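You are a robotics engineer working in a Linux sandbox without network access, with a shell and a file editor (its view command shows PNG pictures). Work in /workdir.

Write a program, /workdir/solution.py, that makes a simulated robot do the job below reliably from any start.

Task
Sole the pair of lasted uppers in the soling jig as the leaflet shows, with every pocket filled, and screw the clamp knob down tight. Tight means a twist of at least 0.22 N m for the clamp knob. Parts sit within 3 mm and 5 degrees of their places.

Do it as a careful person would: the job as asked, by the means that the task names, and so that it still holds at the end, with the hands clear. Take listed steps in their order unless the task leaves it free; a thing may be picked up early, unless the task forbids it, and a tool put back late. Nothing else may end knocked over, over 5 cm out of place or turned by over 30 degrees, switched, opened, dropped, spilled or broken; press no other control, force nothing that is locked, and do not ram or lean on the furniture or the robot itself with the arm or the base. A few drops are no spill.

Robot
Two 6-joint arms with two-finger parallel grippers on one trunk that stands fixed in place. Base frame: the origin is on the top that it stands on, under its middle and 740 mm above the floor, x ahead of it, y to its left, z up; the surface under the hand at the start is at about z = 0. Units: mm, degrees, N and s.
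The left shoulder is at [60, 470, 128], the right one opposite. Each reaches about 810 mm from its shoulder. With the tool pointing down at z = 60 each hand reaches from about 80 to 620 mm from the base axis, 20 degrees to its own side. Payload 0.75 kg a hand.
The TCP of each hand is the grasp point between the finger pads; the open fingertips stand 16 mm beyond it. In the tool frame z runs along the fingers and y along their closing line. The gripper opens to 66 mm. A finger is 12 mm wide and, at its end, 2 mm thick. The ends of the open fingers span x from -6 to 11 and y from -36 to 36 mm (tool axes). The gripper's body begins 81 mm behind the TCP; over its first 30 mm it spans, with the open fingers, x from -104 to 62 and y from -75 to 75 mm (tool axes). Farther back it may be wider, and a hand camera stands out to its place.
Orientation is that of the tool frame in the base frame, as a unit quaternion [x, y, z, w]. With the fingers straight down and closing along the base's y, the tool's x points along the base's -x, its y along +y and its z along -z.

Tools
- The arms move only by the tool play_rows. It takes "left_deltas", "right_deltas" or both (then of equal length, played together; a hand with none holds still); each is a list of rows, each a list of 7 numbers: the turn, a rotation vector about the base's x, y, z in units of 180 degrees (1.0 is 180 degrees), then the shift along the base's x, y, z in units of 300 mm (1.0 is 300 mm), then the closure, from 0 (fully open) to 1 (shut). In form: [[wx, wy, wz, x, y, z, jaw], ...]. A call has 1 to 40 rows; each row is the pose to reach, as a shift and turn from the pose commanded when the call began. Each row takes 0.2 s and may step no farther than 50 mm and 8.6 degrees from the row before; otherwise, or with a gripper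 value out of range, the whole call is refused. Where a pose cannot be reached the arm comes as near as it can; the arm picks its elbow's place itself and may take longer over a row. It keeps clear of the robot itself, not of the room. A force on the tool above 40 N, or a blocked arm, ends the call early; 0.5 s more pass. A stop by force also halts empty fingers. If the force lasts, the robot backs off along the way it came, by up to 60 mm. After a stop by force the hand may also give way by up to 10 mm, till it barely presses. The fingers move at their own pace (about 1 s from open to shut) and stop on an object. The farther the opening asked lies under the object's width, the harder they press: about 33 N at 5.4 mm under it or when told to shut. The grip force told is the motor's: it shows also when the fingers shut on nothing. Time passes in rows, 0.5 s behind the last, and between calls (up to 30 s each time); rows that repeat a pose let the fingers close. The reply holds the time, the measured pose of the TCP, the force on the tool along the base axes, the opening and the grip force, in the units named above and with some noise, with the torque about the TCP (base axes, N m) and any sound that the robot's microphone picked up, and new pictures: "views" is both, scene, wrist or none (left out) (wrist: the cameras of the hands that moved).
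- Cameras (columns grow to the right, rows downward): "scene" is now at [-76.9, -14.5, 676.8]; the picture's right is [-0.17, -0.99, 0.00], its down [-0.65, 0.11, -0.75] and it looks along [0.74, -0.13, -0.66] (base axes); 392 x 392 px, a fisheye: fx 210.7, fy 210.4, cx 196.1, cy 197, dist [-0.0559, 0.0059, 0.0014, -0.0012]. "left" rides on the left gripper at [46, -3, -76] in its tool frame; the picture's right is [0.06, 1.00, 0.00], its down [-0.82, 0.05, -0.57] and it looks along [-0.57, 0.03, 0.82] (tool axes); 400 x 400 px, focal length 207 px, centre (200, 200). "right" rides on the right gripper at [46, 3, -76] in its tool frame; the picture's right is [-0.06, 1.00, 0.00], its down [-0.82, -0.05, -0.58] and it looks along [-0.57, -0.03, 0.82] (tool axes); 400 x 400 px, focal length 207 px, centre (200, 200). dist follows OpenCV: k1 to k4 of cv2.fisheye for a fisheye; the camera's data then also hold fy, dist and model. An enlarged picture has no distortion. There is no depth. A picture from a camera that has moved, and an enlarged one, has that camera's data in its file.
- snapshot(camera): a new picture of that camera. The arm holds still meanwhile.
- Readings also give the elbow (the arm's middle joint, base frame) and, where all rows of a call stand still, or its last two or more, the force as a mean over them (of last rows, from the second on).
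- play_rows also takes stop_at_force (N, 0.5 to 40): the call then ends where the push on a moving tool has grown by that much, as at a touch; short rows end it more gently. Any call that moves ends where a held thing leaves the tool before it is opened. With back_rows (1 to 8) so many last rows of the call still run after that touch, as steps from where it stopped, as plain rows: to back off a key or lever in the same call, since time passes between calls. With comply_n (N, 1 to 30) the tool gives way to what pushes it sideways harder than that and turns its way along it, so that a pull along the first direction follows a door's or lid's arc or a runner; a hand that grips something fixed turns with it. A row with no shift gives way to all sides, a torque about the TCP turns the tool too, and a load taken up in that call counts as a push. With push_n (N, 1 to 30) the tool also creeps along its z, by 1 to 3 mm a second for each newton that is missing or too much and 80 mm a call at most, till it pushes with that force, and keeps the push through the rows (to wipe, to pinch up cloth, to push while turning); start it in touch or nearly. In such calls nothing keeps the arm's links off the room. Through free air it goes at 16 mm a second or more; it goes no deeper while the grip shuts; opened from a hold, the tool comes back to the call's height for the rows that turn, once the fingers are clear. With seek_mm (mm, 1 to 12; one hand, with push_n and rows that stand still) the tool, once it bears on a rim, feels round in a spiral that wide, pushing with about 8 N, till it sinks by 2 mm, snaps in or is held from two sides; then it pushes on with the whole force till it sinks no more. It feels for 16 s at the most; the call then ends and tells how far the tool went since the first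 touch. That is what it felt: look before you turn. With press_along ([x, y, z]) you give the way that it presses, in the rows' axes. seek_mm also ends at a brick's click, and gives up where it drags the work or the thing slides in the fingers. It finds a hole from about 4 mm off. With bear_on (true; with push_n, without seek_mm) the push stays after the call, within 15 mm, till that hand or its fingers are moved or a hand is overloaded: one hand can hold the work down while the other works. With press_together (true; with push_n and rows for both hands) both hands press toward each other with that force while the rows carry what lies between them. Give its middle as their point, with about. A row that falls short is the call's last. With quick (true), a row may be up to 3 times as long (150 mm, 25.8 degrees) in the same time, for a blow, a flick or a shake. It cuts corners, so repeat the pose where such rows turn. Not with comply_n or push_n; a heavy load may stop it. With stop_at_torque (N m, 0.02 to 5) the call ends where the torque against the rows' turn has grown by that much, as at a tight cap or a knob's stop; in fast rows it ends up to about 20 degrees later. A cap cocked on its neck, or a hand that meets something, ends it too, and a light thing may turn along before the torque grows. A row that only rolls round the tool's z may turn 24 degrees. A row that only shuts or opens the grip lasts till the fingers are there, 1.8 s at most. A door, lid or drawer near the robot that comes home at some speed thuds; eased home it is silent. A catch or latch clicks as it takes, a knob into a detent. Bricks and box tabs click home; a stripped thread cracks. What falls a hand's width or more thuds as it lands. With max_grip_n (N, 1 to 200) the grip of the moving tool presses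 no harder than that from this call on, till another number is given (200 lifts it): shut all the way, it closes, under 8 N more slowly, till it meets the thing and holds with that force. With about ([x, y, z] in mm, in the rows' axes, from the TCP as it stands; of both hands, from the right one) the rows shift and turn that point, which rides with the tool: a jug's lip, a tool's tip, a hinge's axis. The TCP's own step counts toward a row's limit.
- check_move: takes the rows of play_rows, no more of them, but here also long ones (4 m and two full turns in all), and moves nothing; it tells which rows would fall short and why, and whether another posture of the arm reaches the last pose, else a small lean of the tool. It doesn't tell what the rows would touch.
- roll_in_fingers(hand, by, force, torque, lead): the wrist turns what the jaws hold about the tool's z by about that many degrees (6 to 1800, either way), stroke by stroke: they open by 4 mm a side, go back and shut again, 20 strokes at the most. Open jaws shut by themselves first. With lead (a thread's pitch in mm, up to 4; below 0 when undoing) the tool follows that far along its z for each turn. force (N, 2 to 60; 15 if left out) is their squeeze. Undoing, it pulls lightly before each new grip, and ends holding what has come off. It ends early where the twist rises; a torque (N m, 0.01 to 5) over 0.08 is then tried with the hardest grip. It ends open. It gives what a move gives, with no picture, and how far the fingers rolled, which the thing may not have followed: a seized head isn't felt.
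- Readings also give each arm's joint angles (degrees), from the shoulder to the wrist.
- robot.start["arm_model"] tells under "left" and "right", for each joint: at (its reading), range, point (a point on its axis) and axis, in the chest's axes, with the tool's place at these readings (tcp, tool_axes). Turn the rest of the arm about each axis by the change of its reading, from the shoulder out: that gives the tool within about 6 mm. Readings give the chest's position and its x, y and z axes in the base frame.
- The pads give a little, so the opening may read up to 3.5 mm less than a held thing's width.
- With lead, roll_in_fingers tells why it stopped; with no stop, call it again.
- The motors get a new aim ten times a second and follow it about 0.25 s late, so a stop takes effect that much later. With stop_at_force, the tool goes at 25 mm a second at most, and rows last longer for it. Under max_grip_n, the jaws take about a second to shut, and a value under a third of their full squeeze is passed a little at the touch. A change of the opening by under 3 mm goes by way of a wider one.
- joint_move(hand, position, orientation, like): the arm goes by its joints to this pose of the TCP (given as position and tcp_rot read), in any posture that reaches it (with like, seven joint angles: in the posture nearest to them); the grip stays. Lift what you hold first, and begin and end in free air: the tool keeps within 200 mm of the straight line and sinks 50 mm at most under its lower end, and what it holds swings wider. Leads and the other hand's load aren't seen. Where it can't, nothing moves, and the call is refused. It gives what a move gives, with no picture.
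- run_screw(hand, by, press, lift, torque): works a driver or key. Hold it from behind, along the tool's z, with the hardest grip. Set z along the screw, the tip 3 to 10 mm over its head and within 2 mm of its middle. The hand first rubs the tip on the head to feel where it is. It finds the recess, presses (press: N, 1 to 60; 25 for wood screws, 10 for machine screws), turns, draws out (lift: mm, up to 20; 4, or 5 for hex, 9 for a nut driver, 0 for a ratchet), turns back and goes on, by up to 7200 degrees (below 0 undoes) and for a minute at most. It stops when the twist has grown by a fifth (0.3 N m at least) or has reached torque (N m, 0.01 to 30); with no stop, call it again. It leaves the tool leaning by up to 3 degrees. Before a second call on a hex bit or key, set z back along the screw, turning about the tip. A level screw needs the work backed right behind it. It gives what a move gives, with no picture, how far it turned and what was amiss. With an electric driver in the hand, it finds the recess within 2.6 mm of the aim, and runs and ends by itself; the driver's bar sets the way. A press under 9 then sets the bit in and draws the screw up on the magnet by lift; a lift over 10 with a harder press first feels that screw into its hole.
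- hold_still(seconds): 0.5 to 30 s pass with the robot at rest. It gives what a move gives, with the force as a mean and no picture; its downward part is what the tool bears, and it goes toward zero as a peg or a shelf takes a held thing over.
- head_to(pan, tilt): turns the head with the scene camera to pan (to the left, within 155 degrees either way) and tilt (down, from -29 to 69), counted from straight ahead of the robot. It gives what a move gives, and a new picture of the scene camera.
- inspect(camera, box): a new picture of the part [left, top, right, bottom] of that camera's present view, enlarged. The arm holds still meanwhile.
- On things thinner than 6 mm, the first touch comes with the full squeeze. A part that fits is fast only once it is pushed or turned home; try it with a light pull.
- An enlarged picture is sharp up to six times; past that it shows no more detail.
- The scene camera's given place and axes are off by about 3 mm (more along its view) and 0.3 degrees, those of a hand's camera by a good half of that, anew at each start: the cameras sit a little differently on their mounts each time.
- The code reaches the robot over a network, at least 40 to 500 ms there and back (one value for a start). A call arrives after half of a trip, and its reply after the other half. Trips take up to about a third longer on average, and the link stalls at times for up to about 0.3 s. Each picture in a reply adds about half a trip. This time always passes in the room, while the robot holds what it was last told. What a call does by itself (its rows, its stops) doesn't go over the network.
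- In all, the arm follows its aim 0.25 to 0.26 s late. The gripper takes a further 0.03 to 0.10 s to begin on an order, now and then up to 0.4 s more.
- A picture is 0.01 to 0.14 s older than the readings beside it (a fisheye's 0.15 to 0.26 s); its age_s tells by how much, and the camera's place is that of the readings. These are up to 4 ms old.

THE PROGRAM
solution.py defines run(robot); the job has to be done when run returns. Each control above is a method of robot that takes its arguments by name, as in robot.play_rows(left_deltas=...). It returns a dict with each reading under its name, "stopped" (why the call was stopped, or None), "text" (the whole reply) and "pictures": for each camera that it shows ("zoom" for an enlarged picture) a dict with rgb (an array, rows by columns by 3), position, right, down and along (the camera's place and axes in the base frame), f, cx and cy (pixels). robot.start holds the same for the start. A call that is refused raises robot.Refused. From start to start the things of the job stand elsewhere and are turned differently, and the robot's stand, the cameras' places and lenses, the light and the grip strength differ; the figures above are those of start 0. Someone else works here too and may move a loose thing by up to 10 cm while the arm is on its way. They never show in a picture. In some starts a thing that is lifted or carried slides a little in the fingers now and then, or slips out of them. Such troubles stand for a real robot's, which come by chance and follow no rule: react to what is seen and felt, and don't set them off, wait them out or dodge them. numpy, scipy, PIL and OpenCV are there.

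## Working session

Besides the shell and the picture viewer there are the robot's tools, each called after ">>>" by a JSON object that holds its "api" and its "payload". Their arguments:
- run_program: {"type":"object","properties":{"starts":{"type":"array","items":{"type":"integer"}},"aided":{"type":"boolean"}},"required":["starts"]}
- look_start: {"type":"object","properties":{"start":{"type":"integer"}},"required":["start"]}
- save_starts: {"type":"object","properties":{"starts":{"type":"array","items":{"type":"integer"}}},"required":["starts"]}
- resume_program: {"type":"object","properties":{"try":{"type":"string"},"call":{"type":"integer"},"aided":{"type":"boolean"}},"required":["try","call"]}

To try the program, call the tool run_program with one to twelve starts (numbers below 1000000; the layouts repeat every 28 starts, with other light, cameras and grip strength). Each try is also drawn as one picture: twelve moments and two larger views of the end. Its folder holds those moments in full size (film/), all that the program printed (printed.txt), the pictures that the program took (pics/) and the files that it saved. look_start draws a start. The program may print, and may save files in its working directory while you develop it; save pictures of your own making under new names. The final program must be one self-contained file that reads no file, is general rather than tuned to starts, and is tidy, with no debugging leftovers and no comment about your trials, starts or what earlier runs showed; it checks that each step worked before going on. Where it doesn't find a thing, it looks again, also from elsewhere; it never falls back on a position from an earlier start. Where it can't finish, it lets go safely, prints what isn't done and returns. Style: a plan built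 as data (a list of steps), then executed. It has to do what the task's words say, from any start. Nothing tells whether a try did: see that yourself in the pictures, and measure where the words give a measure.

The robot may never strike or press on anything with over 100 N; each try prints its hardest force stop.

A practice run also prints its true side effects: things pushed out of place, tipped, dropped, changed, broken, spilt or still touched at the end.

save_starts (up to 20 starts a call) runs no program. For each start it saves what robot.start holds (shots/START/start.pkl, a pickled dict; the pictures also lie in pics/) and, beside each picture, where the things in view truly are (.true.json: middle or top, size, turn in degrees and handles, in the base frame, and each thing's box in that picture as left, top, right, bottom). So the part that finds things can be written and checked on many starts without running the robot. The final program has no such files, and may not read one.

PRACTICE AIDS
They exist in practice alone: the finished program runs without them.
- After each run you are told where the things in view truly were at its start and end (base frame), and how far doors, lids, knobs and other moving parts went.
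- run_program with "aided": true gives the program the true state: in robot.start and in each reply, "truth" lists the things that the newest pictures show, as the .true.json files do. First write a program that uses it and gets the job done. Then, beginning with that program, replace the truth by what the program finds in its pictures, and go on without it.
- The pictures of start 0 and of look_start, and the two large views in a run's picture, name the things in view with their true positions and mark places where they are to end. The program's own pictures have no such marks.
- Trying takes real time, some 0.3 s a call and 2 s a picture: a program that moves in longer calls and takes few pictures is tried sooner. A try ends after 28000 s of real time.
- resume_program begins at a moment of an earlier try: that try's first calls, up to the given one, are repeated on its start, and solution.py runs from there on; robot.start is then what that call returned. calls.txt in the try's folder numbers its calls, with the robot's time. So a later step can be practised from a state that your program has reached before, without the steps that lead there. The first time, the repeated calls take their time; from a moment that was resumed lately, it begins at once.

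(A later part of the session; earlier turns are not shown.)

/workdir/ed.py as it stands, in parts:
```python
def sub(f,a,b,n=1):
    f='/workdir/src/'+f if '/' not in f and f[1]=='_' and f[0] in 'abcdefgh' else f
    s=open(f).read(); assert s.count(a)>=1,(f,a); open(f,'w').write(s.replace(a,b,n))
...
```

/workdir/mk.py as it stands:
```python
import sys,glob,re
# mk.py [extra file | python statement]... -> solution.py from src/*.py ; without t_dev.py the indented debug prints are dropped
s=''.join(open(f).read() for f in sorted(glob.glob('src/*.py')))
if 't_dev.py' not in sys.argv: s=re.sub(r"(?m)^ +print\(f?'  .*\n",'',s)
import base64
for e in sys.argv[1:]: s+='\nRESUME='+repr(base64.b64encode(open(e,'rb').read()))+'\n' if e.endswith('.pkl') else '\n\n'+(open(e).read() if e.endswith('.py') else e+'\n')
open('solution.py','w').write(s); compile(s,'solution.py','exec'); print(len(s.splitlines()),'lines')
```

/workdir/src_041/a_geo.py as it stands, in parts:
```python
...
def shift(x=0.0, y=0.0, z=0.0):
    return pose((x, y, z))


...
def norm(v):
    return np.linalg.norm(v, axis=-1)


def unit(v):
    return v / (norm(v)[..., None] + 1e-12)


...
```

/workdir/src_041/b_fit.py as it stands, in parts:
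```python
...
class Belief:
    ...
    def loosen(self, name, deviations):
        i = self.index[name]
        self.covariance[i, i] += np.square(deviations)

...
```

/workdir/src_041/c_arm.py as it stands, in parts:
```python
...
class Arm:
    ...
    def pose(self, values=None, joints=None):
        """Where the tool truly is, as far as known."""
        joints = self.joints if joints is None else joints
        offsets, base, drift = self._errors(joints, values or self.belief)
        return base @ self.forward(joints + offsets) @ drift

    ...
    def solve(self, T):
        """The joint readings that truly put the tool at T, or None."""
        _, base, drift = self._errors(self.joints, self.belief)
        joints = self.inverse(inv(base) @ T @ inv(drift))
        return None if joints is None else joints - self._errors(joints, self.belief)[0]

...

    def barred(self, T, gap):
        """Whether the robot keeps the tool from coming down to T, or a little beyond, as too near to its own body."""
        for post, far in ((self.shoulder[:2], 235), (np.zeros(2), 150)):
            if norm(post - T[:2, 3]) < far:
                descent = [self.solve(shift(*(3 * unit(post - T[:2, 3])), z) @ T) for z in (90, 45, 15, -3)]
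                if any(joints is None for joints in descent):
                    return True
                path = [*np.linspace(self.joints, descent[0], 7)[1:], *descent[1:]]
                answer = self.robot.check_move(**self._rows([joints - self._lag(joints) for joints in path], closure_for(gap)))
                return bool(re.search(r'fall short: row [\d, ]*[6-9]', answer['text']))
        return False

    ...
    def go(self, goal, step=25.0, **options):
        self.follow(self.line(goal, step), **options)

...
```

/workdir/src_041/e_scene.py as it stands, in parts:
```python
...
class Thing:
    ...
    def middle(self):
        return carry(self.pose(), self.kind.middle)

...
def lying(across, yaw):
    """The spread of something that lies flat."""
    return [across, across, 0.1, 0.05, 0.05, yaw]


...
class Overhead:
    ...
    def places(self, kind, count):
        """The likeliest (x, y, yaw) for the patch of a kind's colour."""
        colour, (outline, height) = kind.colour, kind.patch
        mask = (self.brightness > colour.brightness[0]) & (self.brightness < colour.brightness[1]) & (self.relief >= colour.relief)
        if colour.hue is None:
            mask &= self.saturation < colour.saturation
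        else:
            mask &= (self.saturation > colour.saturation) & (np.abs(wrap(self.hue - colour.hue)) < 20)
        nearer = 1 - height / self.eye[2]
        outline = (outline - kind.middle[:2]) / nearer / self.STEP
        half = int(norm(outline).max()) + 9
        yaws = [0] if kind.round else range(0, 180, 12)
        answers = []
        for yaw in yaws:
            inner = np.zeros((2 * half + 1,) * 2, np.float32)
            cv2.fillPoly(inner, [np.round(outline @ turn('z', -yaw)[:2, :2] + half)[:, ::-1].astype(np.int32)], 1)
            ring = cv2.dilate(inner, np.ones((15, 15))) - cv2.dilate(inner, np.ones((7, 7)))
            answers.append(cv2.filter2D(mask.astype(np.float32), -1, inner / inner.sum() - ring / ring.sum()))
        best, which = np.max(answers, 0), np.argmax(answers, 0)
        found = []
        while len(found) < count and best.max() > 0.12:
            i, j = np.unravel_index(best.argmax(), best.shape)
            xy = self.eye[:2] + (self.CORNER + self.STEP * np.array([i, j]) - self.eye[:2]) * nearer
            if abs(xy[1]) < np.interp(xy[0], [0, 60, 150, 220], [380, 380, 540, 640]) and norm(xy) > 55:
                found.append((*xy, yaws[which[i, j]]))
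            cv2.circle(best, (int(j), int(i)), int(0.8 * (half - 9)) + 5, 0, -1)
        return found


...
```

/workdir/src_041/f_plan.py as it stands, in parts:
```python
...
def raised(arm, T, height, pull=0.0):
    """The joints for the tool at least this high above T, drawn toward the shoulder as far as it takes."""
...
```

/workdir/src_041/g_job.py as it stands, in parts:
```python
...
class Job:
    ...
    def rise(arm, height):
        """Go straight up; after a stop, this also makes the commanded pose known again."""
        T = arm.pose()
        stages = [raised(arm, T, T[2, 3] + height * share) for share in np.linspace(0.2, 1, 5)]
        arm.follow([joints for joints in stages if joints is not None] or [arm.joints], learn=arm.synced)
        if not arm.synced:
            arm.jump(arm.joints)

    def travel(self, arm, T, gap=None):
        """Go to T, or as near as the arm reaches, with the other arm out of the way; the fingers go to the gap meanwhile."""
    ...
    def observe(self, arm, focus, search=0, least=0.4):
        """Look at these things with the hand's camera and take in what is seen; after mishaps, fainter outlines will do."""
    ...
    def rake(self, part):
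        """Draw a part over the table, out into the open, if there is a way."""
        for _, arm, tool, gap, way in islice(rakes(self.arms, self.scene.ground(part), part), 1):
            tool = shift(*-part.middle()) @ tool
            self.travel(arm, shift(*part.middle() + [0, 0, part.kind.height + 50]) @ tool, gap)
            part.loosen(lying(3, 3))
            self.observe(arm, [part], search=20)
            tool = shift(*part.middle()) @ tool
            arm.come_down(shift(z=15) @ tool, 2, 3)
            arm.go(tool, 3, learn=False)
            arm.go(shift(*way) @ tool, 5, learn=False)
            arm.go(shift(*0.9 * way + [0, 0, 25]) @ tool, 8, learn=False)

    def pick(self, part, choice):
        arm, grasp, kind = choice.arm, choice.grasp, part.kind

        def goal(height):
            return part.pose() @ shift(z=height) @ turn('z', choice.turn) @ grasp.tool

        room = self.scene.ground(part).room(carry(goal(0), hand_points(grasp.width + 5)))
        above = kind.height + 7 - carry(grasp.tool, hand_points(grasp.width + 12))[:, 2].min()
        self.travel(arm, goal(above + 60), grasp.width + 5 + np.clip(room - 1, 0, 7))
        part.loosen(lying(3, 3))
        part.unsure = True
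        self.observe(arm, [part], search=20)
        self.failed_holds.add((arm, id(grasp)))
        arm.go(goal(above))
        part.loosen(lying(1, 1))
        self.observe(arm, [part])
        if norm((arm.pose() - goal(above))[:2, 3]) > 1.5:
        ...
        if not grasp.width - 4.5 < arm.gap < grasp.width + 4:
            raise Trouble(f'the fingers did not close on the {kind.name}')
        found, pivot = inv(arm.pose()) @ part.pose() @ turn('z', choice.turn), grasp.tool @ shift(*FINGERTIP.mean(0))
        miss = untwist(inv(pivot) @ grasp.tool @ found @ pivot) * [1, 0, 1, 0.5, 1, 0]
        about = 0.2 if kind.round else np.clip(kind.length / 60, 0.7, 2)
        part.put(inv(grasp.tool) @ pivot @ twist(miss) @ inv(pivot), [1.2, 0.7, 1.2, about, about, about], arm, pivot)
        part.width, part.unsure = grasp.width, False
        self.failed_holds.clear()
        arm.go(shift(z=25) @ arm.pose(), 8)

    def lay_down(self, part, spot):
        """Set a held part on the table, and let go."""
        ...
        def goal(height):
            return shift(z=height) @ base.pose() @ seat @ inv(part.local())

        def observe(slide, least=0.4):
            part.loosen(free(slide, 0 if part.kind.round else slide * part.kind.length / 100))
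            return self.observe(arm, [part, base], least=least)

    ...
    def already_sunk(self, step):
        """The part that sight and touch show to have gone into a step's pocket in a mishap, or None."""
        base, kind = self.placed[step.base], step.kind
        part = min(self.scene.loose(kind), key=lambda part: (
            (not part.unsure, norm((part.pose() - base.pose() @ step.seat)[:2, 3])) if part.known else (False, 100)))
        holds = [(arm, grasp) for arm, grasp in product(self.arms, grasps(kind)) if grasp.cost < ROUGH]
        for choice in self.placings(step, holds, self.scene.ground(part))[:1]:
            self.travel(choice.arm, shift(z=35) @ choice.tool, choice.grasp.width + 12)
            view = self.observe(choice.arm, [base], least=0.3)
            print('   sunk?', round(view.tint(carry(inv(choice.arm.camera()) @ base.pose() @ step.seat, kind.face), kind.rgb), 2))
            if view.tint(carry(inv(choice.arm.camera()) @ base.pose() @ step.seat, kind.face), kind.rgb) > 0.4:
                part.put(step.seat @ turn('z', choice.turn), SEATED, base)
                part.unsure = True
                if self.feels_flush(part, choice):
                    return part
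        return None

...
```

>>> {"api": "run_program", "payload": {"starts": [65]}}

```text
start 65: the program ran to its end; ended at 29 s after 198 calls; force stops 0; side effects: none; picture: runs/044_start65/film.png
truly, at the start (base frame, mm): left outsole middle [441.0, 173.0, 5.0], turned 7.0 degrees; left midsole middle [447.0, 291.0, 11.0], turned 0.0 degrees; lasted left upper middle [480.0, 486.0, 41.0], turned 172.0 degrees; cushion pad middle [585.0, 256.0, 5.0], turned -87.0 degrees; cushion pad middle [250.0, 56.0, 5.0], turned 102.0 degrees; cushion pad middle [241.0, 125.0, 5.0], turned 23.0 degrees; heel light middle [181.0, 334.0, 5.0], turned -146.0 degrees; press cap middle [112.0, 167.0, 9.0], turned -66.0 degrees; right outsole middle [449.0, -197.0, 5.0], turned 3.0 degrees; right midsole middle [486.0, -371.0, 11.0], turned 89.0 degrees; lasted right upper middle [288.0, -469.0, 41.0], turned -57.0 degrees; cushion pad middle [452.0, -259.0, 5.0], turned -180.0 degrees; cushion pad middle [229.0, -270.0, 5.0], turned 179.0 degrees; heel light middle [347.0, -323.0, 5.0], turned -93.0 degrees; press cap middle [295.0, -302.0, 9.0], turned 98.0 degrees; press bar middle [612.0, -370.0, 6.0], turned -105.0 degrees
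truly, at the end (base frame, mm): left outsole middle [441.0, 173.0, 5.0], turned 7.0 degrees; left midsole middle [447.0, 291.0, 11.0], turned 0.0 degrees; lasted left upper middle [480.0, 486.0, 41.0], turned 172.0 degrees; cushion pad middle [585.0, 256.0, 5.0], turned -87.0 degrees; cushion pad middle [250.0, 56.0, 5.0], turned 102.0 degrees; cushion pad middle [241.0, 125.0, 5.0], turned 23.0 degrees; heel light middle [181.0, 334.0, 5.0], turned -146.0 degrees; press cap middle [112.0, 167.0, 9.0], turned -66.0 degrees; right outsole middle [449.0, -197.0, 5.0], turned 3.0 degrees; right midsole middle [486.0, -371.0, 11.0], turned 89.0 degrees; lasted right upper middle [288.0, -469.0, 41.0], turned -57.0 degrees; cushion pad middle [452.0, -259.0, 5.0], turned -180.0 degrees; cushion pad middle [229.0, -270.0, 5.0], turned 179.0 degrees; heel light middle [347.0, -323.0, 5.0], turned -93.0 degrees; arch shank middle [483.0, -515.0, 5.0], turned 154.0 degrees; press cap middle [295.0, -302.0, 9.0], turned 98.0 degrees
heel light 142.3 387.3 33 r 117.0 60
heel light 142.3 387.3 0 r 117.0 108
heel light 160 440 20 r 104.0 46
cushion pad 148 440 0 r 93.0 17
cushion pad 155 420 0 r 107.0 49
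arch shank 100 365 70 r 112.0 70
press cap 165 430 60 r 112.0 48
END calls 198 t 4.8 real 64
```

```bash
cd /workdir; cat runs/044_start65/out.txt | cut -c1-200
```

```text
heel light 142.3 387.3 33 r 117.0 60
  cost 3.3 w 18 lean 20 out 0.33 cam-in 0.92 ['-', '-']
  cost 4.9 w 18 lean 28 out 0.46 cam-in 0.86 ['-', '-']
  cost 7.1 w 18 lean 36 out 0.58 cam-in 0.79 ['-', '-']
  cost 7.3 w 18 lean 21 out 0.36 cam-in 0.91 ['8/3', '-']
  cost 7.9 w 18 lean 21 out 0.31 cam-in 0.93 ['-', '-']
  cost 8.9 w 18 lean 25 out 0.38 cam-in 0.90 ['89/5', '89/3']
  cost 8.9 w 18 lean 29 out 0.48 cam-in 0.85 ['8/3', '-']
  cost 9.2 w 18 lean 29 out 0.43 cam-in 0.88 ['-', '-']
  cost 9.7 w 18 lean 20 out 0.33 cam-in 0.92 ['-', '-']
  cost 10.5 w 18 lean 31 out 0.51 cam-in 0.84 ['8/5', '8/3']
  cost 10.8 w 18 lean 31 out 0.41 cam-in 0.89 ['-', '-']
  cost 11.1 w 18 lean 37 out 0.60 cam-in 0.77 ['-', '-']
  cost 11.1 w 18 lean 37 out 0.55 cam-in 0.81 ['-', '-']
  cost 11.3 w 18 lean 28 out 0.46 cam-in 0.86 ['-', '-']
heel light 142.3 387.3 0 r 117.0 108
  cost 5.5 w 18 lean 28 out 0.33 cam-in 0.63 ['789/3', '89/27']
  cost 7.0 w 26 lean 28 out 0.33 cam-in 0.62 ['789/14', '89/34']
  cost 7.3 w 18 lean 21 out 0.33 cam-in 0.63 ['789/3', '89/28']
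  cost 7.6 w 18 lean 21 out 0.33 cam-in -0.63 ['789/5', '89/33']
  cost 7.7 w 18 lean 36 out 0.42 cam-in 0.57 ['789/3', '89/28']
  cost 7.8 w 18 lean 19 out 0.33 cam-in 0.66 ['789/3', '89/29']
  cost 8.4 w 18 lean 19 out 0.33 cam-in -0.66 ['789/8', '89/35']
  cost 8.8 w 26 lean 21 out 0.33 cam-in 0.63 ['789/14', '89/34']
  cost 8.9 w 18 lean 25 out 0.41 cam-in 0.60 ['789/3', '89/28']
  cost 8.9 w 18 lean 25 out 0.41 cam-in -0.60 ['789/5', '89/31']
  cost 8.9 w 18 lean 29 out 0.42 cam-in 0.58 ['789/3', '89/27']
  cost 9.2 w 18 lean 29 out 0.42 cam-in -0.58 ['789/5', '89/29']
  cost 9.2 w 18 lean 36 out 0.42 cam-in -0.57 ['789/6', '89/27']
  cost 9.2 w 26 lean 36 out 0.41 cam-in 0.57 ['789/12', '89/34']
heel light 160 440 20 r 104.0 46
  cost 8.4 w 18 lean 21 out 0.31 cam-in 0.52 ['789/31', '89/54']
  cost 9.3 w 18 lean 29 out 0.38 cam-in 0.48 ['789/31', '89/52']
  cost 9.3 w 18 lean 29 out 0.38 cam-in -0.48 ['789/29', '89/53']
  cost 9.5 w 18 lean 25 out 0.40 cam-in 0.49 ['789/27', '89/52']
  cost 10.5 w 26 lean 21 out 0.35 cam-in 0.72 ['789/8', '89/31']
  cost 10.6 w 18 lean 25 out 0.40 cam-in -0.49 ['789/26', '89/52']
  cost 10.8 w 18 lean 31 out 0.46 cam-in -0.43 ['789/26', '89/51']
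  cost 11.1 w 18 lean 31 out 0.46 cam-in 0.43 ['789/27', '89/51']
  cost 11.5 w 18 lean 37 out 0.44 cam-in 0.42 ['789/29', '89/52']
  cost 11.6 w 26 lean 28 out 0.38 cam-in 0.71 ['789/6', '89/29']
  cost 11.8 w 18 lean 37 out 0.44 cam-in -0.42 ['789/29', '89/52']
  cost 12.1 w 26 lean 29 out 0.45 cam-in 0.67 ['789/6', '89/28']
  cost 12.7 w 18 lean 21 out 0.31 cam-in -0.52 ['789/29', '89/55']
  cost 13.1 w 18 lean 39 out 0.52 cam-in -0.36 ['789/26', '89/50']
cushion pad 148 440 0 r 93.0 17
  cost 12.3 w 18 lean 28 out 0.47 cam-in 0.88 ['789/5', '89/28']
  cost 13.0 w 18 lean 28 out 0.46 cam-in 0.87 ['789/22', '89/40']
  cost 13.0 w 18 lean 28 out 0.44 cam-in 0.84 ['789/8', '89/31']
  cost 13.5 w 18 lean 36 out 0.59 cam-in 0.81 ['789/5', '89/28']
  cost 13.6 w 18 lean 36 out 0.58 cam-in 0.79 ['789/20', '89/39']
  cost 13.6 w 18 lean 36 out 0.56 cam-in 0.77 ['789/8', '89/31']
  cost 13.7 w 18 lean 28 out 0.39 cam-in 0.73 ['789/25', '89/41']
  cost 13.7 w 18 lean 28 out 0.35 cam-in 0.66 ['789/35', '789/6']
  cost 13.8 w 18 lean 36 out 0.53 cam-in 0.73 ['789/29', '89/50']
  cost 13.8 w 18 lean 36 out 0.49 cam-in 0.67 ['789/23', '89/41']
  cost 13.9 w 18 lean 36 out 0.44 cam-in 0.61 ['789/35', '789/6']
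  cost 14.2 w 18 lean 36 out 0.39 cam-in 0.53 ['789/31', '89/52']
  cost 14.3 w 18 lean 36 out 0.33 cam-in 0.45 ['789/38', '789/14']
  cost 14.6 w 18 lean 28 out 0.42 cam-in 0.79 ['789/31', '89/50']
cushion pad 155 420 0 r 107.0 49
  cost 5.0 w 18 lean 20 out 0.33 cam-in 0.90 ['89/36', '89/26']
  cost 5.6 w 18 lean 20 out 0.34 cam-in 0.94 ['89/20', '89/15']
  cost 5.9 w 18 lean 28 out 0.45 cam-in 0.84 ['89/37', '89/26']
  cost 6.6 w 18 lean 28 out 0.47 cam-in 0.88 ['89/20', '89/15']
  cost 7.2 w 18 lean 28 out 0.40 cam-in 0.75 ['789/17', '89/37']
  cost 8.1 w 18 lean 36 out 0.56 cam-in 0.77 ['89/35', '89/25']
  cost 8.2 w 18 lean 28 out 0.46 cam-in 0.86 ['89/21', '89/15']
  cost 8.6 w 18 lean 20 out 0.33 cam-in 0.92 ['89/22', '89/15']
  cost 8.7 w 18 lean 36 out 0.59 cam-in 0.81 ['89/20', '89/15']
  cost 9.4 w 18 lean 36 out 0.50 cam-in 0.68 ['789/15', '89/37']
  cost 10.4 w 18 lean 36 out 0.57 cam-in 0.79 ['89/21', '89/15']
  cost 10.7 w 18 lean 20 out 0.34 cam-in 0.94 ['89/20', '89/15']
  cost 10.7 w 18 lean 20 out 0.33 cam-in 0.92 ['89/22', '89/16']
  cost 10.7 w 18 lean 20 out 0.33 cam-in 0.90 ['89/36', '89/26']
arch shank 100 365 70 r 112.0 70
  cost 6.6 w 14 lean 28 out 0.36 cam-in 0.67 ['89/33', '89/23']
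  cost 7.3 w 34 lean 21 out 0.32 cam-in 0.58 ['789/12', '89/38']
  cost 7.6 w 14 lean 21 out 0.34 cam-in 0.68 ['89/34', '89/24']
  cost 7.6 w 34 lean 21 out 0.32 cam-in -0.58 ['789/14', '89/40']
  cost 8.4 w 14 lean 19 out 0.32 cam-in 0.70 ['89/33', '89/24']
  cost 8.4 w 14 lean 19 out 0.32 cam-in -0.70 ['89/35', '89/28']
  cost 8.8 w 14 lean 36 out 0.44 cam-in 0.61 ['89/31', '89/21']
  cost 9.0 w 34 lean 29 out 0.40 cam-in 0.53 ['789/12', '89/34']
  cost 9.1 w 34 lean 29 out 0.40 cam-in -0.53 ['789/12', '89/37']
  cost 9.1 w 14 lean 25 out 0.42 cam-in -0.65 ['89/32', '89/25']
  cost 9.2 w 14 lean 29 out 0.44 cam-in 0.63 ['89/30', '89/21']
  cost 9.5 w 14 lean 25 out 0.42 cam-in 0.65 ['89/30', '89/19']
  cost 9.6 w 14 lean 21 out 0.34 cam-in -0.68 ['89/37', '89/29']
  cost 9.8 w 14 lean 29 out 0.44 cam-in -0.63 ['89/34', '89/25']
press cap 165 430 60 r 112.0 48
  cost 6.9 w 49 lean 20 out 0.34 cam-in 0.93 ['89/22', '89/15']
  cost 8.5 w 49 lean 28 out 0.46 cam-in 0.87 ['89/20', '89/15']
  cost 10.7 w 49 lean 36 out 0.58 cam-in 0.80 ['89/20', '89/15']
  cost 10.9 w 49 lean 21 out 0.36 cam-in 0.92 ['89/21', '89/15']
  cost 11.3 w 28 lean 25 out 0.39 cam-in 0.08 ['789/18', '89/45']
  cost 11.3 w 49 lean 21 out 0.32 cam-in 0.94 ['89/20', '89/14']
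  cost 12.0 w 28 lean 22 out 0.37 cam-in 0.16 ['789/18', '89/46']
  cost 12.0 w 28 lean 22 out 0.37 cam-in -0.16 ['789/18', '89/46']
  cost 12.0 w 28 lean 25 out 0.39 cam-in -0.08 ['789/17', '89/44']
  cost 12.0 w 28 lean 29 out 0.40 cam-in 0.02 ['789/18', '89/45']
  cost 12.0 w 28 lean 29 out 0.40 cam-in -0.02 ['789/17', '89/44']
  cost 12.1 w 28 lean 23 out 0.38 cam-in 0.12 ['789/18', '89/45']
  cost 12.1 w 28 lean 23 out 0.38 cam-in -0.12 ['789/17', '89/45']
  cost 12.1 w 28 lean 23 out 0.35 cam-in -0.20 ['789/20', '89/47']
END calls 198 t 4.8 real 64
```

```bash
cd /workdir; cat > _e1.py <<'EOF'
from ed import *
sub('c_arm.py', '''    def barred(self, T, gap):''', '''    def over(self, T, height):
        """The pose that much higher than T; close to the shoulder, which overhangs, it also lies farther out."""
        away = T[:2, 3] - self.shoulder[:2]
        return shift(*height * np.clip((170 - norm(away)) / 65, 0, 1) * unit(away), height) @ T

    def barred(self, T, gap):''')
sub('c_arm.py', '''                descent = [self.solve(shift(*(3 * unit(post - T[:2, 3])), z) @ T) for z in (90, 45, 15, -3)]
''', '''                stages = [self.over(shift(z=12) @ T, z) for z in (78, 33, 0)] + [shift(z=-3) @ T]
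                descent = [self.solve(shift(*(3 * unit(post - T[:2, 3]))) @ stage) for stage in stages]
''')
sub('g_job.py', '''        """Go straight up; after a stop, this also makes the commanded pose known again."""
        T = arm.pose()
        stages = [raised(arm, T, T[2, 3] + height * share) for share in np.linspace(0.2, 1, 5)]
''', '''        """Go up; after a stop, this also makes the commanded pose known again."""
        stages = [raised(arm, arm.over(arm.pose(), height * share), 0) for share in np.linspace(0.2, 1, 5)]
''')
sub('g_job.py', '''            tool = shift(*-part.middle()) @ tool
            self.travel(arm, shift(*part.middle() + [0, 0, part.kind.height + 50]) @ tool, gap)
            part.loosen(lying(3, 3))
            self.observe(arm, [part], search=20)
            tool = shift(*part.middle()) @ tool
''', '''            self.travel(arm, arm.over(tool, part.kind.height + 50), gap)
            planned = part.middle()
            part.loosen(lying(3, 3))
            self.observe(arm, [part], search=20)
            tool = shift(*part.middle() - planned) @ tool
''')
sub('g_job.py', 'self.travel(arm, goal(above + 60), grasp', 'self.travel(arm, arm.over(goal(above), 60), grasp')
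sub('g_job.py', '''        arm.go(shift(z=25) @ arm.pose(), 8)

    def lay_down''', '''        arm.go(arm.over(arm.pose(), 25), 8)

    def lay_down''')
sub('e_scene.py', "and norm(xy) > 55:", "and xy[0] > -35 and norm(xy) > 55:")
sub('g_job.py', "kind.face), kind.rgb) > 0.4:", "kind.face), kind.rgb) > 0.3:")
EOF
python _e1.py && diff -r src src_041; python mk.py t_dev.py; cat src/b_fit.py
```

```text
diff -r src/c_arm.py src_041/c_arm.py
154,158d153
<     def over(self, T, height):
<         """The pose that much higher than T; close to the shoulder, which overhangs, it also lies farther out."""
<         away = T[:2, 3] - self.shoulder[:2]
<         return shift(*height * np.clip((170 - norm(away)) / 65, 0, 1) * unit(away), height) @ T
< 
163,164c158
<                 stages = [self.over(shift(z=12) @ T, z) for z in (78, 33, 0)] + [shift(z=-3) @ T]
<                 descent = [self.solve(shift(*(3 * unit(post - T[:2, 3]))) @ stage) for stage in stages]
---
>                 descent = [self.solve(shift(*(3 * unit(post - T[:2, 3])), z) @ T) for z in (90, 45, 15, -3)]
diff -r src/e_scene.py src_041/e_scene.py
146c146
<             if abs(xy[1]) < np.interp(xy[0], [0, 60, 150, 220], [380, 380, 540, 640]) and xy[0] > -35 and norm(xy) > 55:
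---
>             if abs(xy[1]) < np.interp(xy[0], [0, 60, 150, 220], [380, 380, 540, 640]) and norm(xy) > 55:
diff -r src/g_job.py src_041/g_job.py
102,103c102,104
<         """Go up; after a stop, this also makes the commanded pose known again."""
<         stages = [raised(arm, arm.over(arm.pose(), height * share), 0) for share in np.linspace(0.2, 1, 5)]
---
>         """Go straight up; after a stop, this also makes the commanded pose known again."""
>         T = arm.pose()
>         stages = [raised(arm, T, T[2, 3] + height * share) for share in np.linspace(0.2, 1, 5)]
286,287c287,288
<             self.travel(arm, arm.over(tool, part.kind.height + 50), gap)
<             planned = part.middle()
---
>             tool = shift(*-part.middle()) @ tool
>             self.travel(arm, shift(*part.middle() + [0, 0, part.kind.height + 50]) @ tool, gap)
290c291
<             tool = shift(*part.middle() - planned) @ tool
---
>             tool = shift(*part.middle()) @ tool
304c305
<         self.travel(arm, arm.over(goal(above), 60), grasp.width + 5 + np.clip(room - 1, 0, 7))
---
>         self.travel(arm, goal(above + 60), grasp.width + 5 + np.clip(room - 1, 0, 7))
326c327
<         arm.go(arm.over(arm.pose(), 25), 8)
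---
>         arm.go(shift(z=25) @ arm.pose(), 8)
435c436
<             if view.tint(carry(inv(choice.arm.camera()) @ base.pose() @ step.seat, kind.face), kind.rgb) > 0.3:
---
>             if view.tint(carry(inv(choice.arm.camera()) @ base.pose() @ step.seat, kind.face), kind.rgb) > 0.4:
2076 lines


# ---------------------------------------------------------------- fitting shapes to the edges in pictures

class Shape:
    """Corner points, with the convex pieces, marked lines and solids that are made of them.

    A look is a colour weighting that rises from the inside of an edge to its outside.
    """

    def __init__(self, margin=1.5):
        self.margin = margin
        self.points = np.zeros((0, 3))
        self.pieces, self.lines, self.solids = [], [], []

    def _keep(self, points):
        first = len(self.points)
        self.points = np.vstack([self.points, points])
        return np.arange(first, len(self.points))

    def piece(self, points, look, either=False, group=None, weight=1.0):
        """A convex piece whose silhouette shows; the pieces of a group have one silhouette."""
        self.pieces.append((self._keep(points), look, either, group, weight))
        return self

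    def line(self, points, look, either=False, weight=1.0, closed=True):
        """An edge that runs anticlockwise round its inside; a closed one shows only from above."""
        index = self._keep(points)
        self.lines.append((np.r_[index, index[0]] if closed else index, look, either, weight))
        return self

    def solid(self, points):
        """A convex body that hides what lies behind it."""
        self.solids.append(np.unique(ConvexHull(points).equations.round(4), axis=0))
        return self


class View:
    """A picture without distortion, and its camera's pose as given."""

    def __init__(self, picture):
        self.rgb = picture['rgb'].astype(np.float32)
        self.f = float(picture['f'])
        self.centre = np.array([picture['cx'], picture['cy']], float) - 0.5
        axes = np.array([picture['right'], picture['down'], picture['along']]).T
        self.given = pose(picture['position'], Rotation.from_matrix(axes).as_matrix())
        self.size = np.array(self.rgb.shape[1::-1])

    def pixels(self, points):
        return self.centre + self.f * points[:, :2] / np.maximum(points[:, 2:], 1.0)

    def rays(self, pixels):
        return np.c_[(np.atleast_2d(pixels) - self.centre) / self.f, np.ones(len(np.atleast_2d(pixels)))]

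    def colours(self, pixels):
        maps = pixels.astype(np.float32).reshape(len(pixels), -1, 2)
        found = cv2.remap(self.rgb, maps, None, cv2.INTER_LINEAR, borderMode=cv2.BORDER_REPLICATE)
        return found.reshape(*pixels.shape[:-1], 3)

    def tint(self, points, rgb):
        """How strongly most of these points (camera frame) show a colour, as against grey."""
        colours = self.colours(self.pixels(points))
        return np.median(colours @ unit(rgb - np.mean(rgb)) / (colours.mean(1) + 10))


def hidden(points, shape, T, margin):
    """Which points (camera frame) lie behind the solids of a shape at T."""
    back = inv(T)
    eye, ends = back[:3, 3], carry(back, points)
    result = np.zeros(len(points), bool)
    for planes in shape.solids:
        start = planes[:, :3] @ eye + planes[:, 3] - margin
        rate = (ends - eye) @ planes[:, :3].T
        meet = -start / np.where(np.abs(rate) < 1e-9, 1e-9, rate)
        enter = np.where(rate < 0, meet, 0).max(1)
        leave = np.where(rate >= 0, meet, 1).min(1)
        result |= np.maximum(enter, 0) < np.minimum(leave, 1)
    return result


class Edges:
    """Sample points on the edges that a shape at T (camera frame) shows in a view."""

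    def __init__(self, view, shape, T, covers, spacing=4.0):
        seen = carry(T, shape.points)
        flat_points = view.pixels(seen)
        spans, unions = [], {}
        for index, look, either, group, weight in shape.pieces:
            if seen[index, 2].min() < 12:
                continue
            ring = index[cv2.convexHull(flat_points[index].astype(np.float32), returnPoints=False).ravel()]
            if weight:
                spans.append((np.r_[ring, ring[0]], 1.0, look, either, group, weight))
            if group:
                mask = unions.setdefault(group, np.zeros(view.size[::-1], np.uint8))
                cv2.fillConvexPoly(mask, np.round(flat_points[ring] * 16).astype(np.int32), 1, shift=4)
        eye_height = inv(T)[2, 3]
        for index, look, either, weight in shape.lines:
            if index[0] != index[-1] or eye_height > shape.points[index, 2].max():
                spans.append((index, -1.0, look, either, None, weight))
        parts = [self._sample(view, seen, flat_points, span, unions, spacing) for span in spans]
        table = np.vstack(parts) if parts else np.zeros((0, 12))
        first, second, share = table[:, 0].astype(int), table[:, 1].astype(int), table[:, 2:3]
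        points = seen[first] * (1 - share) + seen[second] * share
        keep = np.ones(len(table), bool)
        for other, where, margin in covers:
            keep &= ~hidden(points, other, where, margin)
        table = table[keep]
        self.first, self.second, self.share = first[keep], second[keep], share[keep]
        self.pixels, self.normals, self.looks = table[:, 3:5], table[:, 5:7], table[:, 7:10]
        self.either, self.weights = table[:, 10] > 0, table[:, 11]
        self.view, self.points = view, self.among(shape.points)

    @staticmethod
    def _sample(view, seen, flat_points, span, unions, spacing):
        ring, side, look, either, group, weight = span
        a, b = ring[:-1], ring[1:]
        ahead = (seen[a, 2] > 12) & (seen[b, 2] > 12)
        a, b = a[ahead], b[ahead]
        step = flat_points[b] - flat_points[a]
        lengths = norm(step)
        ends = np.cumsum(lengths)
        if not len(ends) or ends[-1] < 2 * spacing:
            return np.zeros((0, 12))
        marks = np.arange(spacing / 2, ends[-1], spacing)
        k = np.searchsorted(ends, marks)
        t = 1 - (ends[k] - marks) / np.maximum(lengths[k], 1e-9)
        pixels = flat_points[a[k]] + t[:, None] * step[k]
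        normals = side * unit(np.c_[step[k, 1], -step[k, 0]])
        share = t * seen[a[k], 2] / (t * seen[a[k], 2] + (1 - t) * seen[b[k], 2])
        table = np.c_[a[k], b[k], share, pixels, normals, np.tile([*look, either, weight], (len(k), 1))]
        table = table[np.all((pixels > 3) & (pixels < view.size - 4), 1)]
        if group:
            beyond = np.round(table[:, 3:5] + 2.0 * table[:, 5:7]).astype(int)
            table = table[unions[group][beyond[:, 1], beyond[:, 0]] == 0]
        return table

    def __len__(self):
        return len(self.pixels)

    def among(self, points):
        return points[self.first] * (1 - self.share) + points[self.second] * self.share

    def offsets(self, T, points=None):
        """How far the samples have moved outward, in pixels, if the shape is at T."""
        moved = self.view.pixels(carry(T, self.points if points is None else points))
        return np.sum((moved - self.pixels) * self.normals, 1)

    def scan(self, reach):
        """Find the candidate edges along each sample's normal: their offsets and strengths."""
        steps = np.arange(-reach - 2, reach + 3.0)
        across = np.c_[-self.normals[:, 1], self.normals[:, 0]]
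        grid = self.pixels[:, None] + steps[:, None] * self.normals[:, None]
        colours = sum(self.view.colours(grid + side * across[:, None]) for side in (-1, 0, 1)) / 3
        value = np.einsum('nsc,nc->ns', colours, self.looks)
        slope = value[:, 2:] - value[:, :-2]
        slope = np.where(self.either[:, None], np.abs(slope), slope)
        left, mid, right = slope[:, :-2], slope[:, 1:-1], slope[:, 2:]
        peak = (mid > left) & (mid >= right)
        self.found = steps[2:-2] + np.where(peak, (right - left) / np.maximum(4 * mid - 2 * left - 2 * right, 1e-6), 0)
        level = colours.max(2)
        contrast = mid / (np.maximum(level[:, 4:], level[:, :-4]) + 30)
        self.strength = np.where(peak, np.clip((contrast - 0.02) / 0.12, 0, 1) + 0.3 * np.clip(contrast, 0, 1), 0)

    def choose(self, offsets, spread):
        """The likeliest candidate for each sample, and how much it counts."""
        score = self.strength * np.exp(-0.5 * ((self.found - offsets[:, None]) / spread) ** 2)
        best = score.argmax(1)
        rows = np.arange(len(best))
        return self.found[rows, best], np.minimum(score[rows, best], 1.0)

    def vote(self, reach):
        """The shift of the whole pattern within the picture that meets the most edges, and its score."""
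        pad = reach + 2
        smooth = cv2.GaussianBlur(self.view.rgb, (0, 0), 1.3)
        level = cv2.dilate(smooth.max(2), np.ones((5, 5), np.uint8))[..., None] + 30
        slopes = [np.pad(np.gradient(smooth, axis=a) / level, ((pad, pad), (pad, pad), (0, 0))) for a in (1, 0)]
        total = np.zeros((2 * reach + 1,) * 2)
        for (u, v), n, look, either in zip(np.round(self.pixels).astype(int) + pad, self.normals, self.looks, self.either):
            window = np.s_[v - reach:v + reach + 1, u - reach:u + reach + 1]
            slope = (n[0] * slopes[0][window] + n[1] * slopes[1][window]) @ look
            total += np.tanh((np.abs(slope) * 0.6 if either else np.maximum(slope, 0)) / 0.05)
        v, u = np.unravel_index(total.argmax(), total.shape)
        return np.array([u - reach, v - reach], float), total.max() / max(len(self), 1)


def edges_in(layout, spacing=4.0):
    """The edges of every tracked shape. A layout lists (view, shape, pose in the camera frame, tracked)."""
    return [Edges(view, shape, T, [(s, W, s.margin) for v, s, W, _ in layout if v is view and s is not shape], spacing)
            for view, shape, T, tracked in layout if tracked]


def tracked_poses(layout):
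    return [T for _, _, T, tracked in layout if tracked]


def linearise(layout_of, x, edges):
    """The change of each sample's pixel position with the unknowns."""
    def pixels(values):
        return np.vstack([e.view.pixels(carry(T, e.points)) for e, T in zip(edges, tracked_poses(layout_of(values)))])
    base = pixels(x)
    return np.stack([(pixels(x + step) - base) / 0.01 for step in 0.01 * np.eye(len(x))], 2)


def coarse_fit(layout_of, x, information, reach):
    """Move the unknowns so that the first tracked shape lies where its pattern fits best."""
    edges = edges_in(layout_of(x), 6.0)[:1]
    if len(edges[0]) < 6:
        return x, 0.0
    offset, score = edges[0].vote(reach)
    J = linearise(layout_of, x, edges).reshape(-1, len(x))
    weight = 10.0 / len(edges[0])
    wanted = np.tile(offset, len(edges[0]))
    return x + np.linalg.solve(weight * J.T @ J + information, weight * J.T @ wanted), score


class Fit:
    """The unknowns that lay the tracked shapes on their edges, given a prior round zero."""

    NOISE = 1.0

    def __init__(self, layout_of, x, information, reaches=(8, 4, 2)):
        for reach in reaches:
            edges = edges_in(layout_of(x))
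            J = np.einsum('nk,nkj->nj', np.vstack([e.normals for e in edges]), linearise(layout_of, x, edges))
            cuts = np.cumsum([len(e) for e in edges])[:-1]
            trust = np.concatenate([e.weights for e in edges]) / self.NOISE ** 2
            step = np.zeros(len(x))
            for e in edges:
                if len(e):
                    e.scan(reach + 1)
            for spread in np.geomspace(reach * 0.6, max(0.7, reach * 0.2), 6):
                picks = [e.choose(o, spread) if len(e) else (o, o) for e, o in zip(edges, np.split(J @ step, cuts))]
                found, weight = (np.concatenate(column) for column in zip(*picks))
                weighted = J.T * (weight * trust / max(1.0, spread))
                step = np.linalg.solve(weighted @ J + information, weighted @ found - information @ x)
            x = x + step
        self.x, self.edges, self.picks = x, edges, picks
        self.evidence = weighted @ J
        self.covariance = np.linalg.inv(self.evidence + information)
        self.counts = [len(e) for e in edges]
        self.scores = [float(np.average(w, weights=e.weights)) if len(e) else 0.0 for e, (_, w) in zip(edges, picks)]
        self.merit = np.dot(self.scores, self.counts) / max(sum(self.counts), 1)


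def prior(*deviations):
    return np.diag(1.0 / np.square(np.concatenate([np.atleast_1d(d) for d in deviations]).astype(float)))


class Belief:
    """Named groups of unknowns with one joint Gaussian estimate."""

    def __init__(self):
        self.mean, self.covariance, self.index = np.zeros(0), np.zeros((0, 0)), {}

    def __getitem__(self, name):
        return self.mean[self.index[name]]

    def reset(self, name, deviations):
        if name not in self.index:
            self.index[name] = np.arange(len(self.mean), len(self.mean) + len(deviations))
            self.mean = np.pad(self.mean, (0, len(deviations)))
            self.covariance = np.pad(self.covariance, (0, len(deviations)))
        self.fade(name, 0.0, deviations)

    def fade(self, name, kept, deviations):
        """Let a group forget what it knew, down to the kept share."""
        i = self.index[name]
        self.mean[i] *= kept
        self.covariance[i] *= kept
        self.covariance[:, i] *= kept
        self.covariance[i, i] += (1 - kept ** 2) * np.square(deviations)

    def loosen(self, name, deviations):
        i = self.index[name]
        self.covariance[i, i] += np.square(deviations)

    def deviation(self, name):
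        return np.sqrt(np.diag(self.covariance)[self.index[name]])

    def fit(self, names, layout_from, reaches=(8, 4, 2), search=0, guesses=({},)):
        """Fit these groups to pictures; layout_from takes their values. The belief stays as it is.

        Each guess maps (group, place) to a first offset; the best of the fits that begin there is given.
        """
        index = np.concatenate([self.index[n] for n in names])
        known = {n: self.mean[i] for n, i in self.index.items()}
        cuts = np.cumsum([len(self.index[n]) for n in names])[:-1]
        information = np.linalg.inv(self.covariance[np.ix_(index, index)])

        def values(x):
            return {**known, **dict(zip(names, np.split(self.mean[index] + x, cuts)))}

        def layout_of(x):
            return layout_from(values(x))

        def fit_from(guess):
            x = np.zeros(len(index))
            for (name, place), offset in guess.items():
                x[index == self.index[name][place]] = offset
            if search:
                x, _ = coarse_fit(layout_of, x, information, search)
            fit = Fit(layout_of, x, information, reaches)
            fit.index, fit.information, fit.values = index, information, values(fit.x)
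            fit.surprise = float(np.sqrt(fit.x @ information @ fit.x))
            return fit

        return max(map(fit_from, guesses), key=lambda fit: fit.merit - fit.surprise / 100)

    def accept(self, fit):
        gain = self.covariance[:, fit.index] @ fit.information
        self.mean = self.mean + gain @ fit.x
        change = self.covariance[np.ix_(fit.index, fit.index)] - fit.covariance
        self.covariance = self.covariance - gain @ change @ gain.T
        self.covariance = (self.covariance + self.covariance.T) / 2
```

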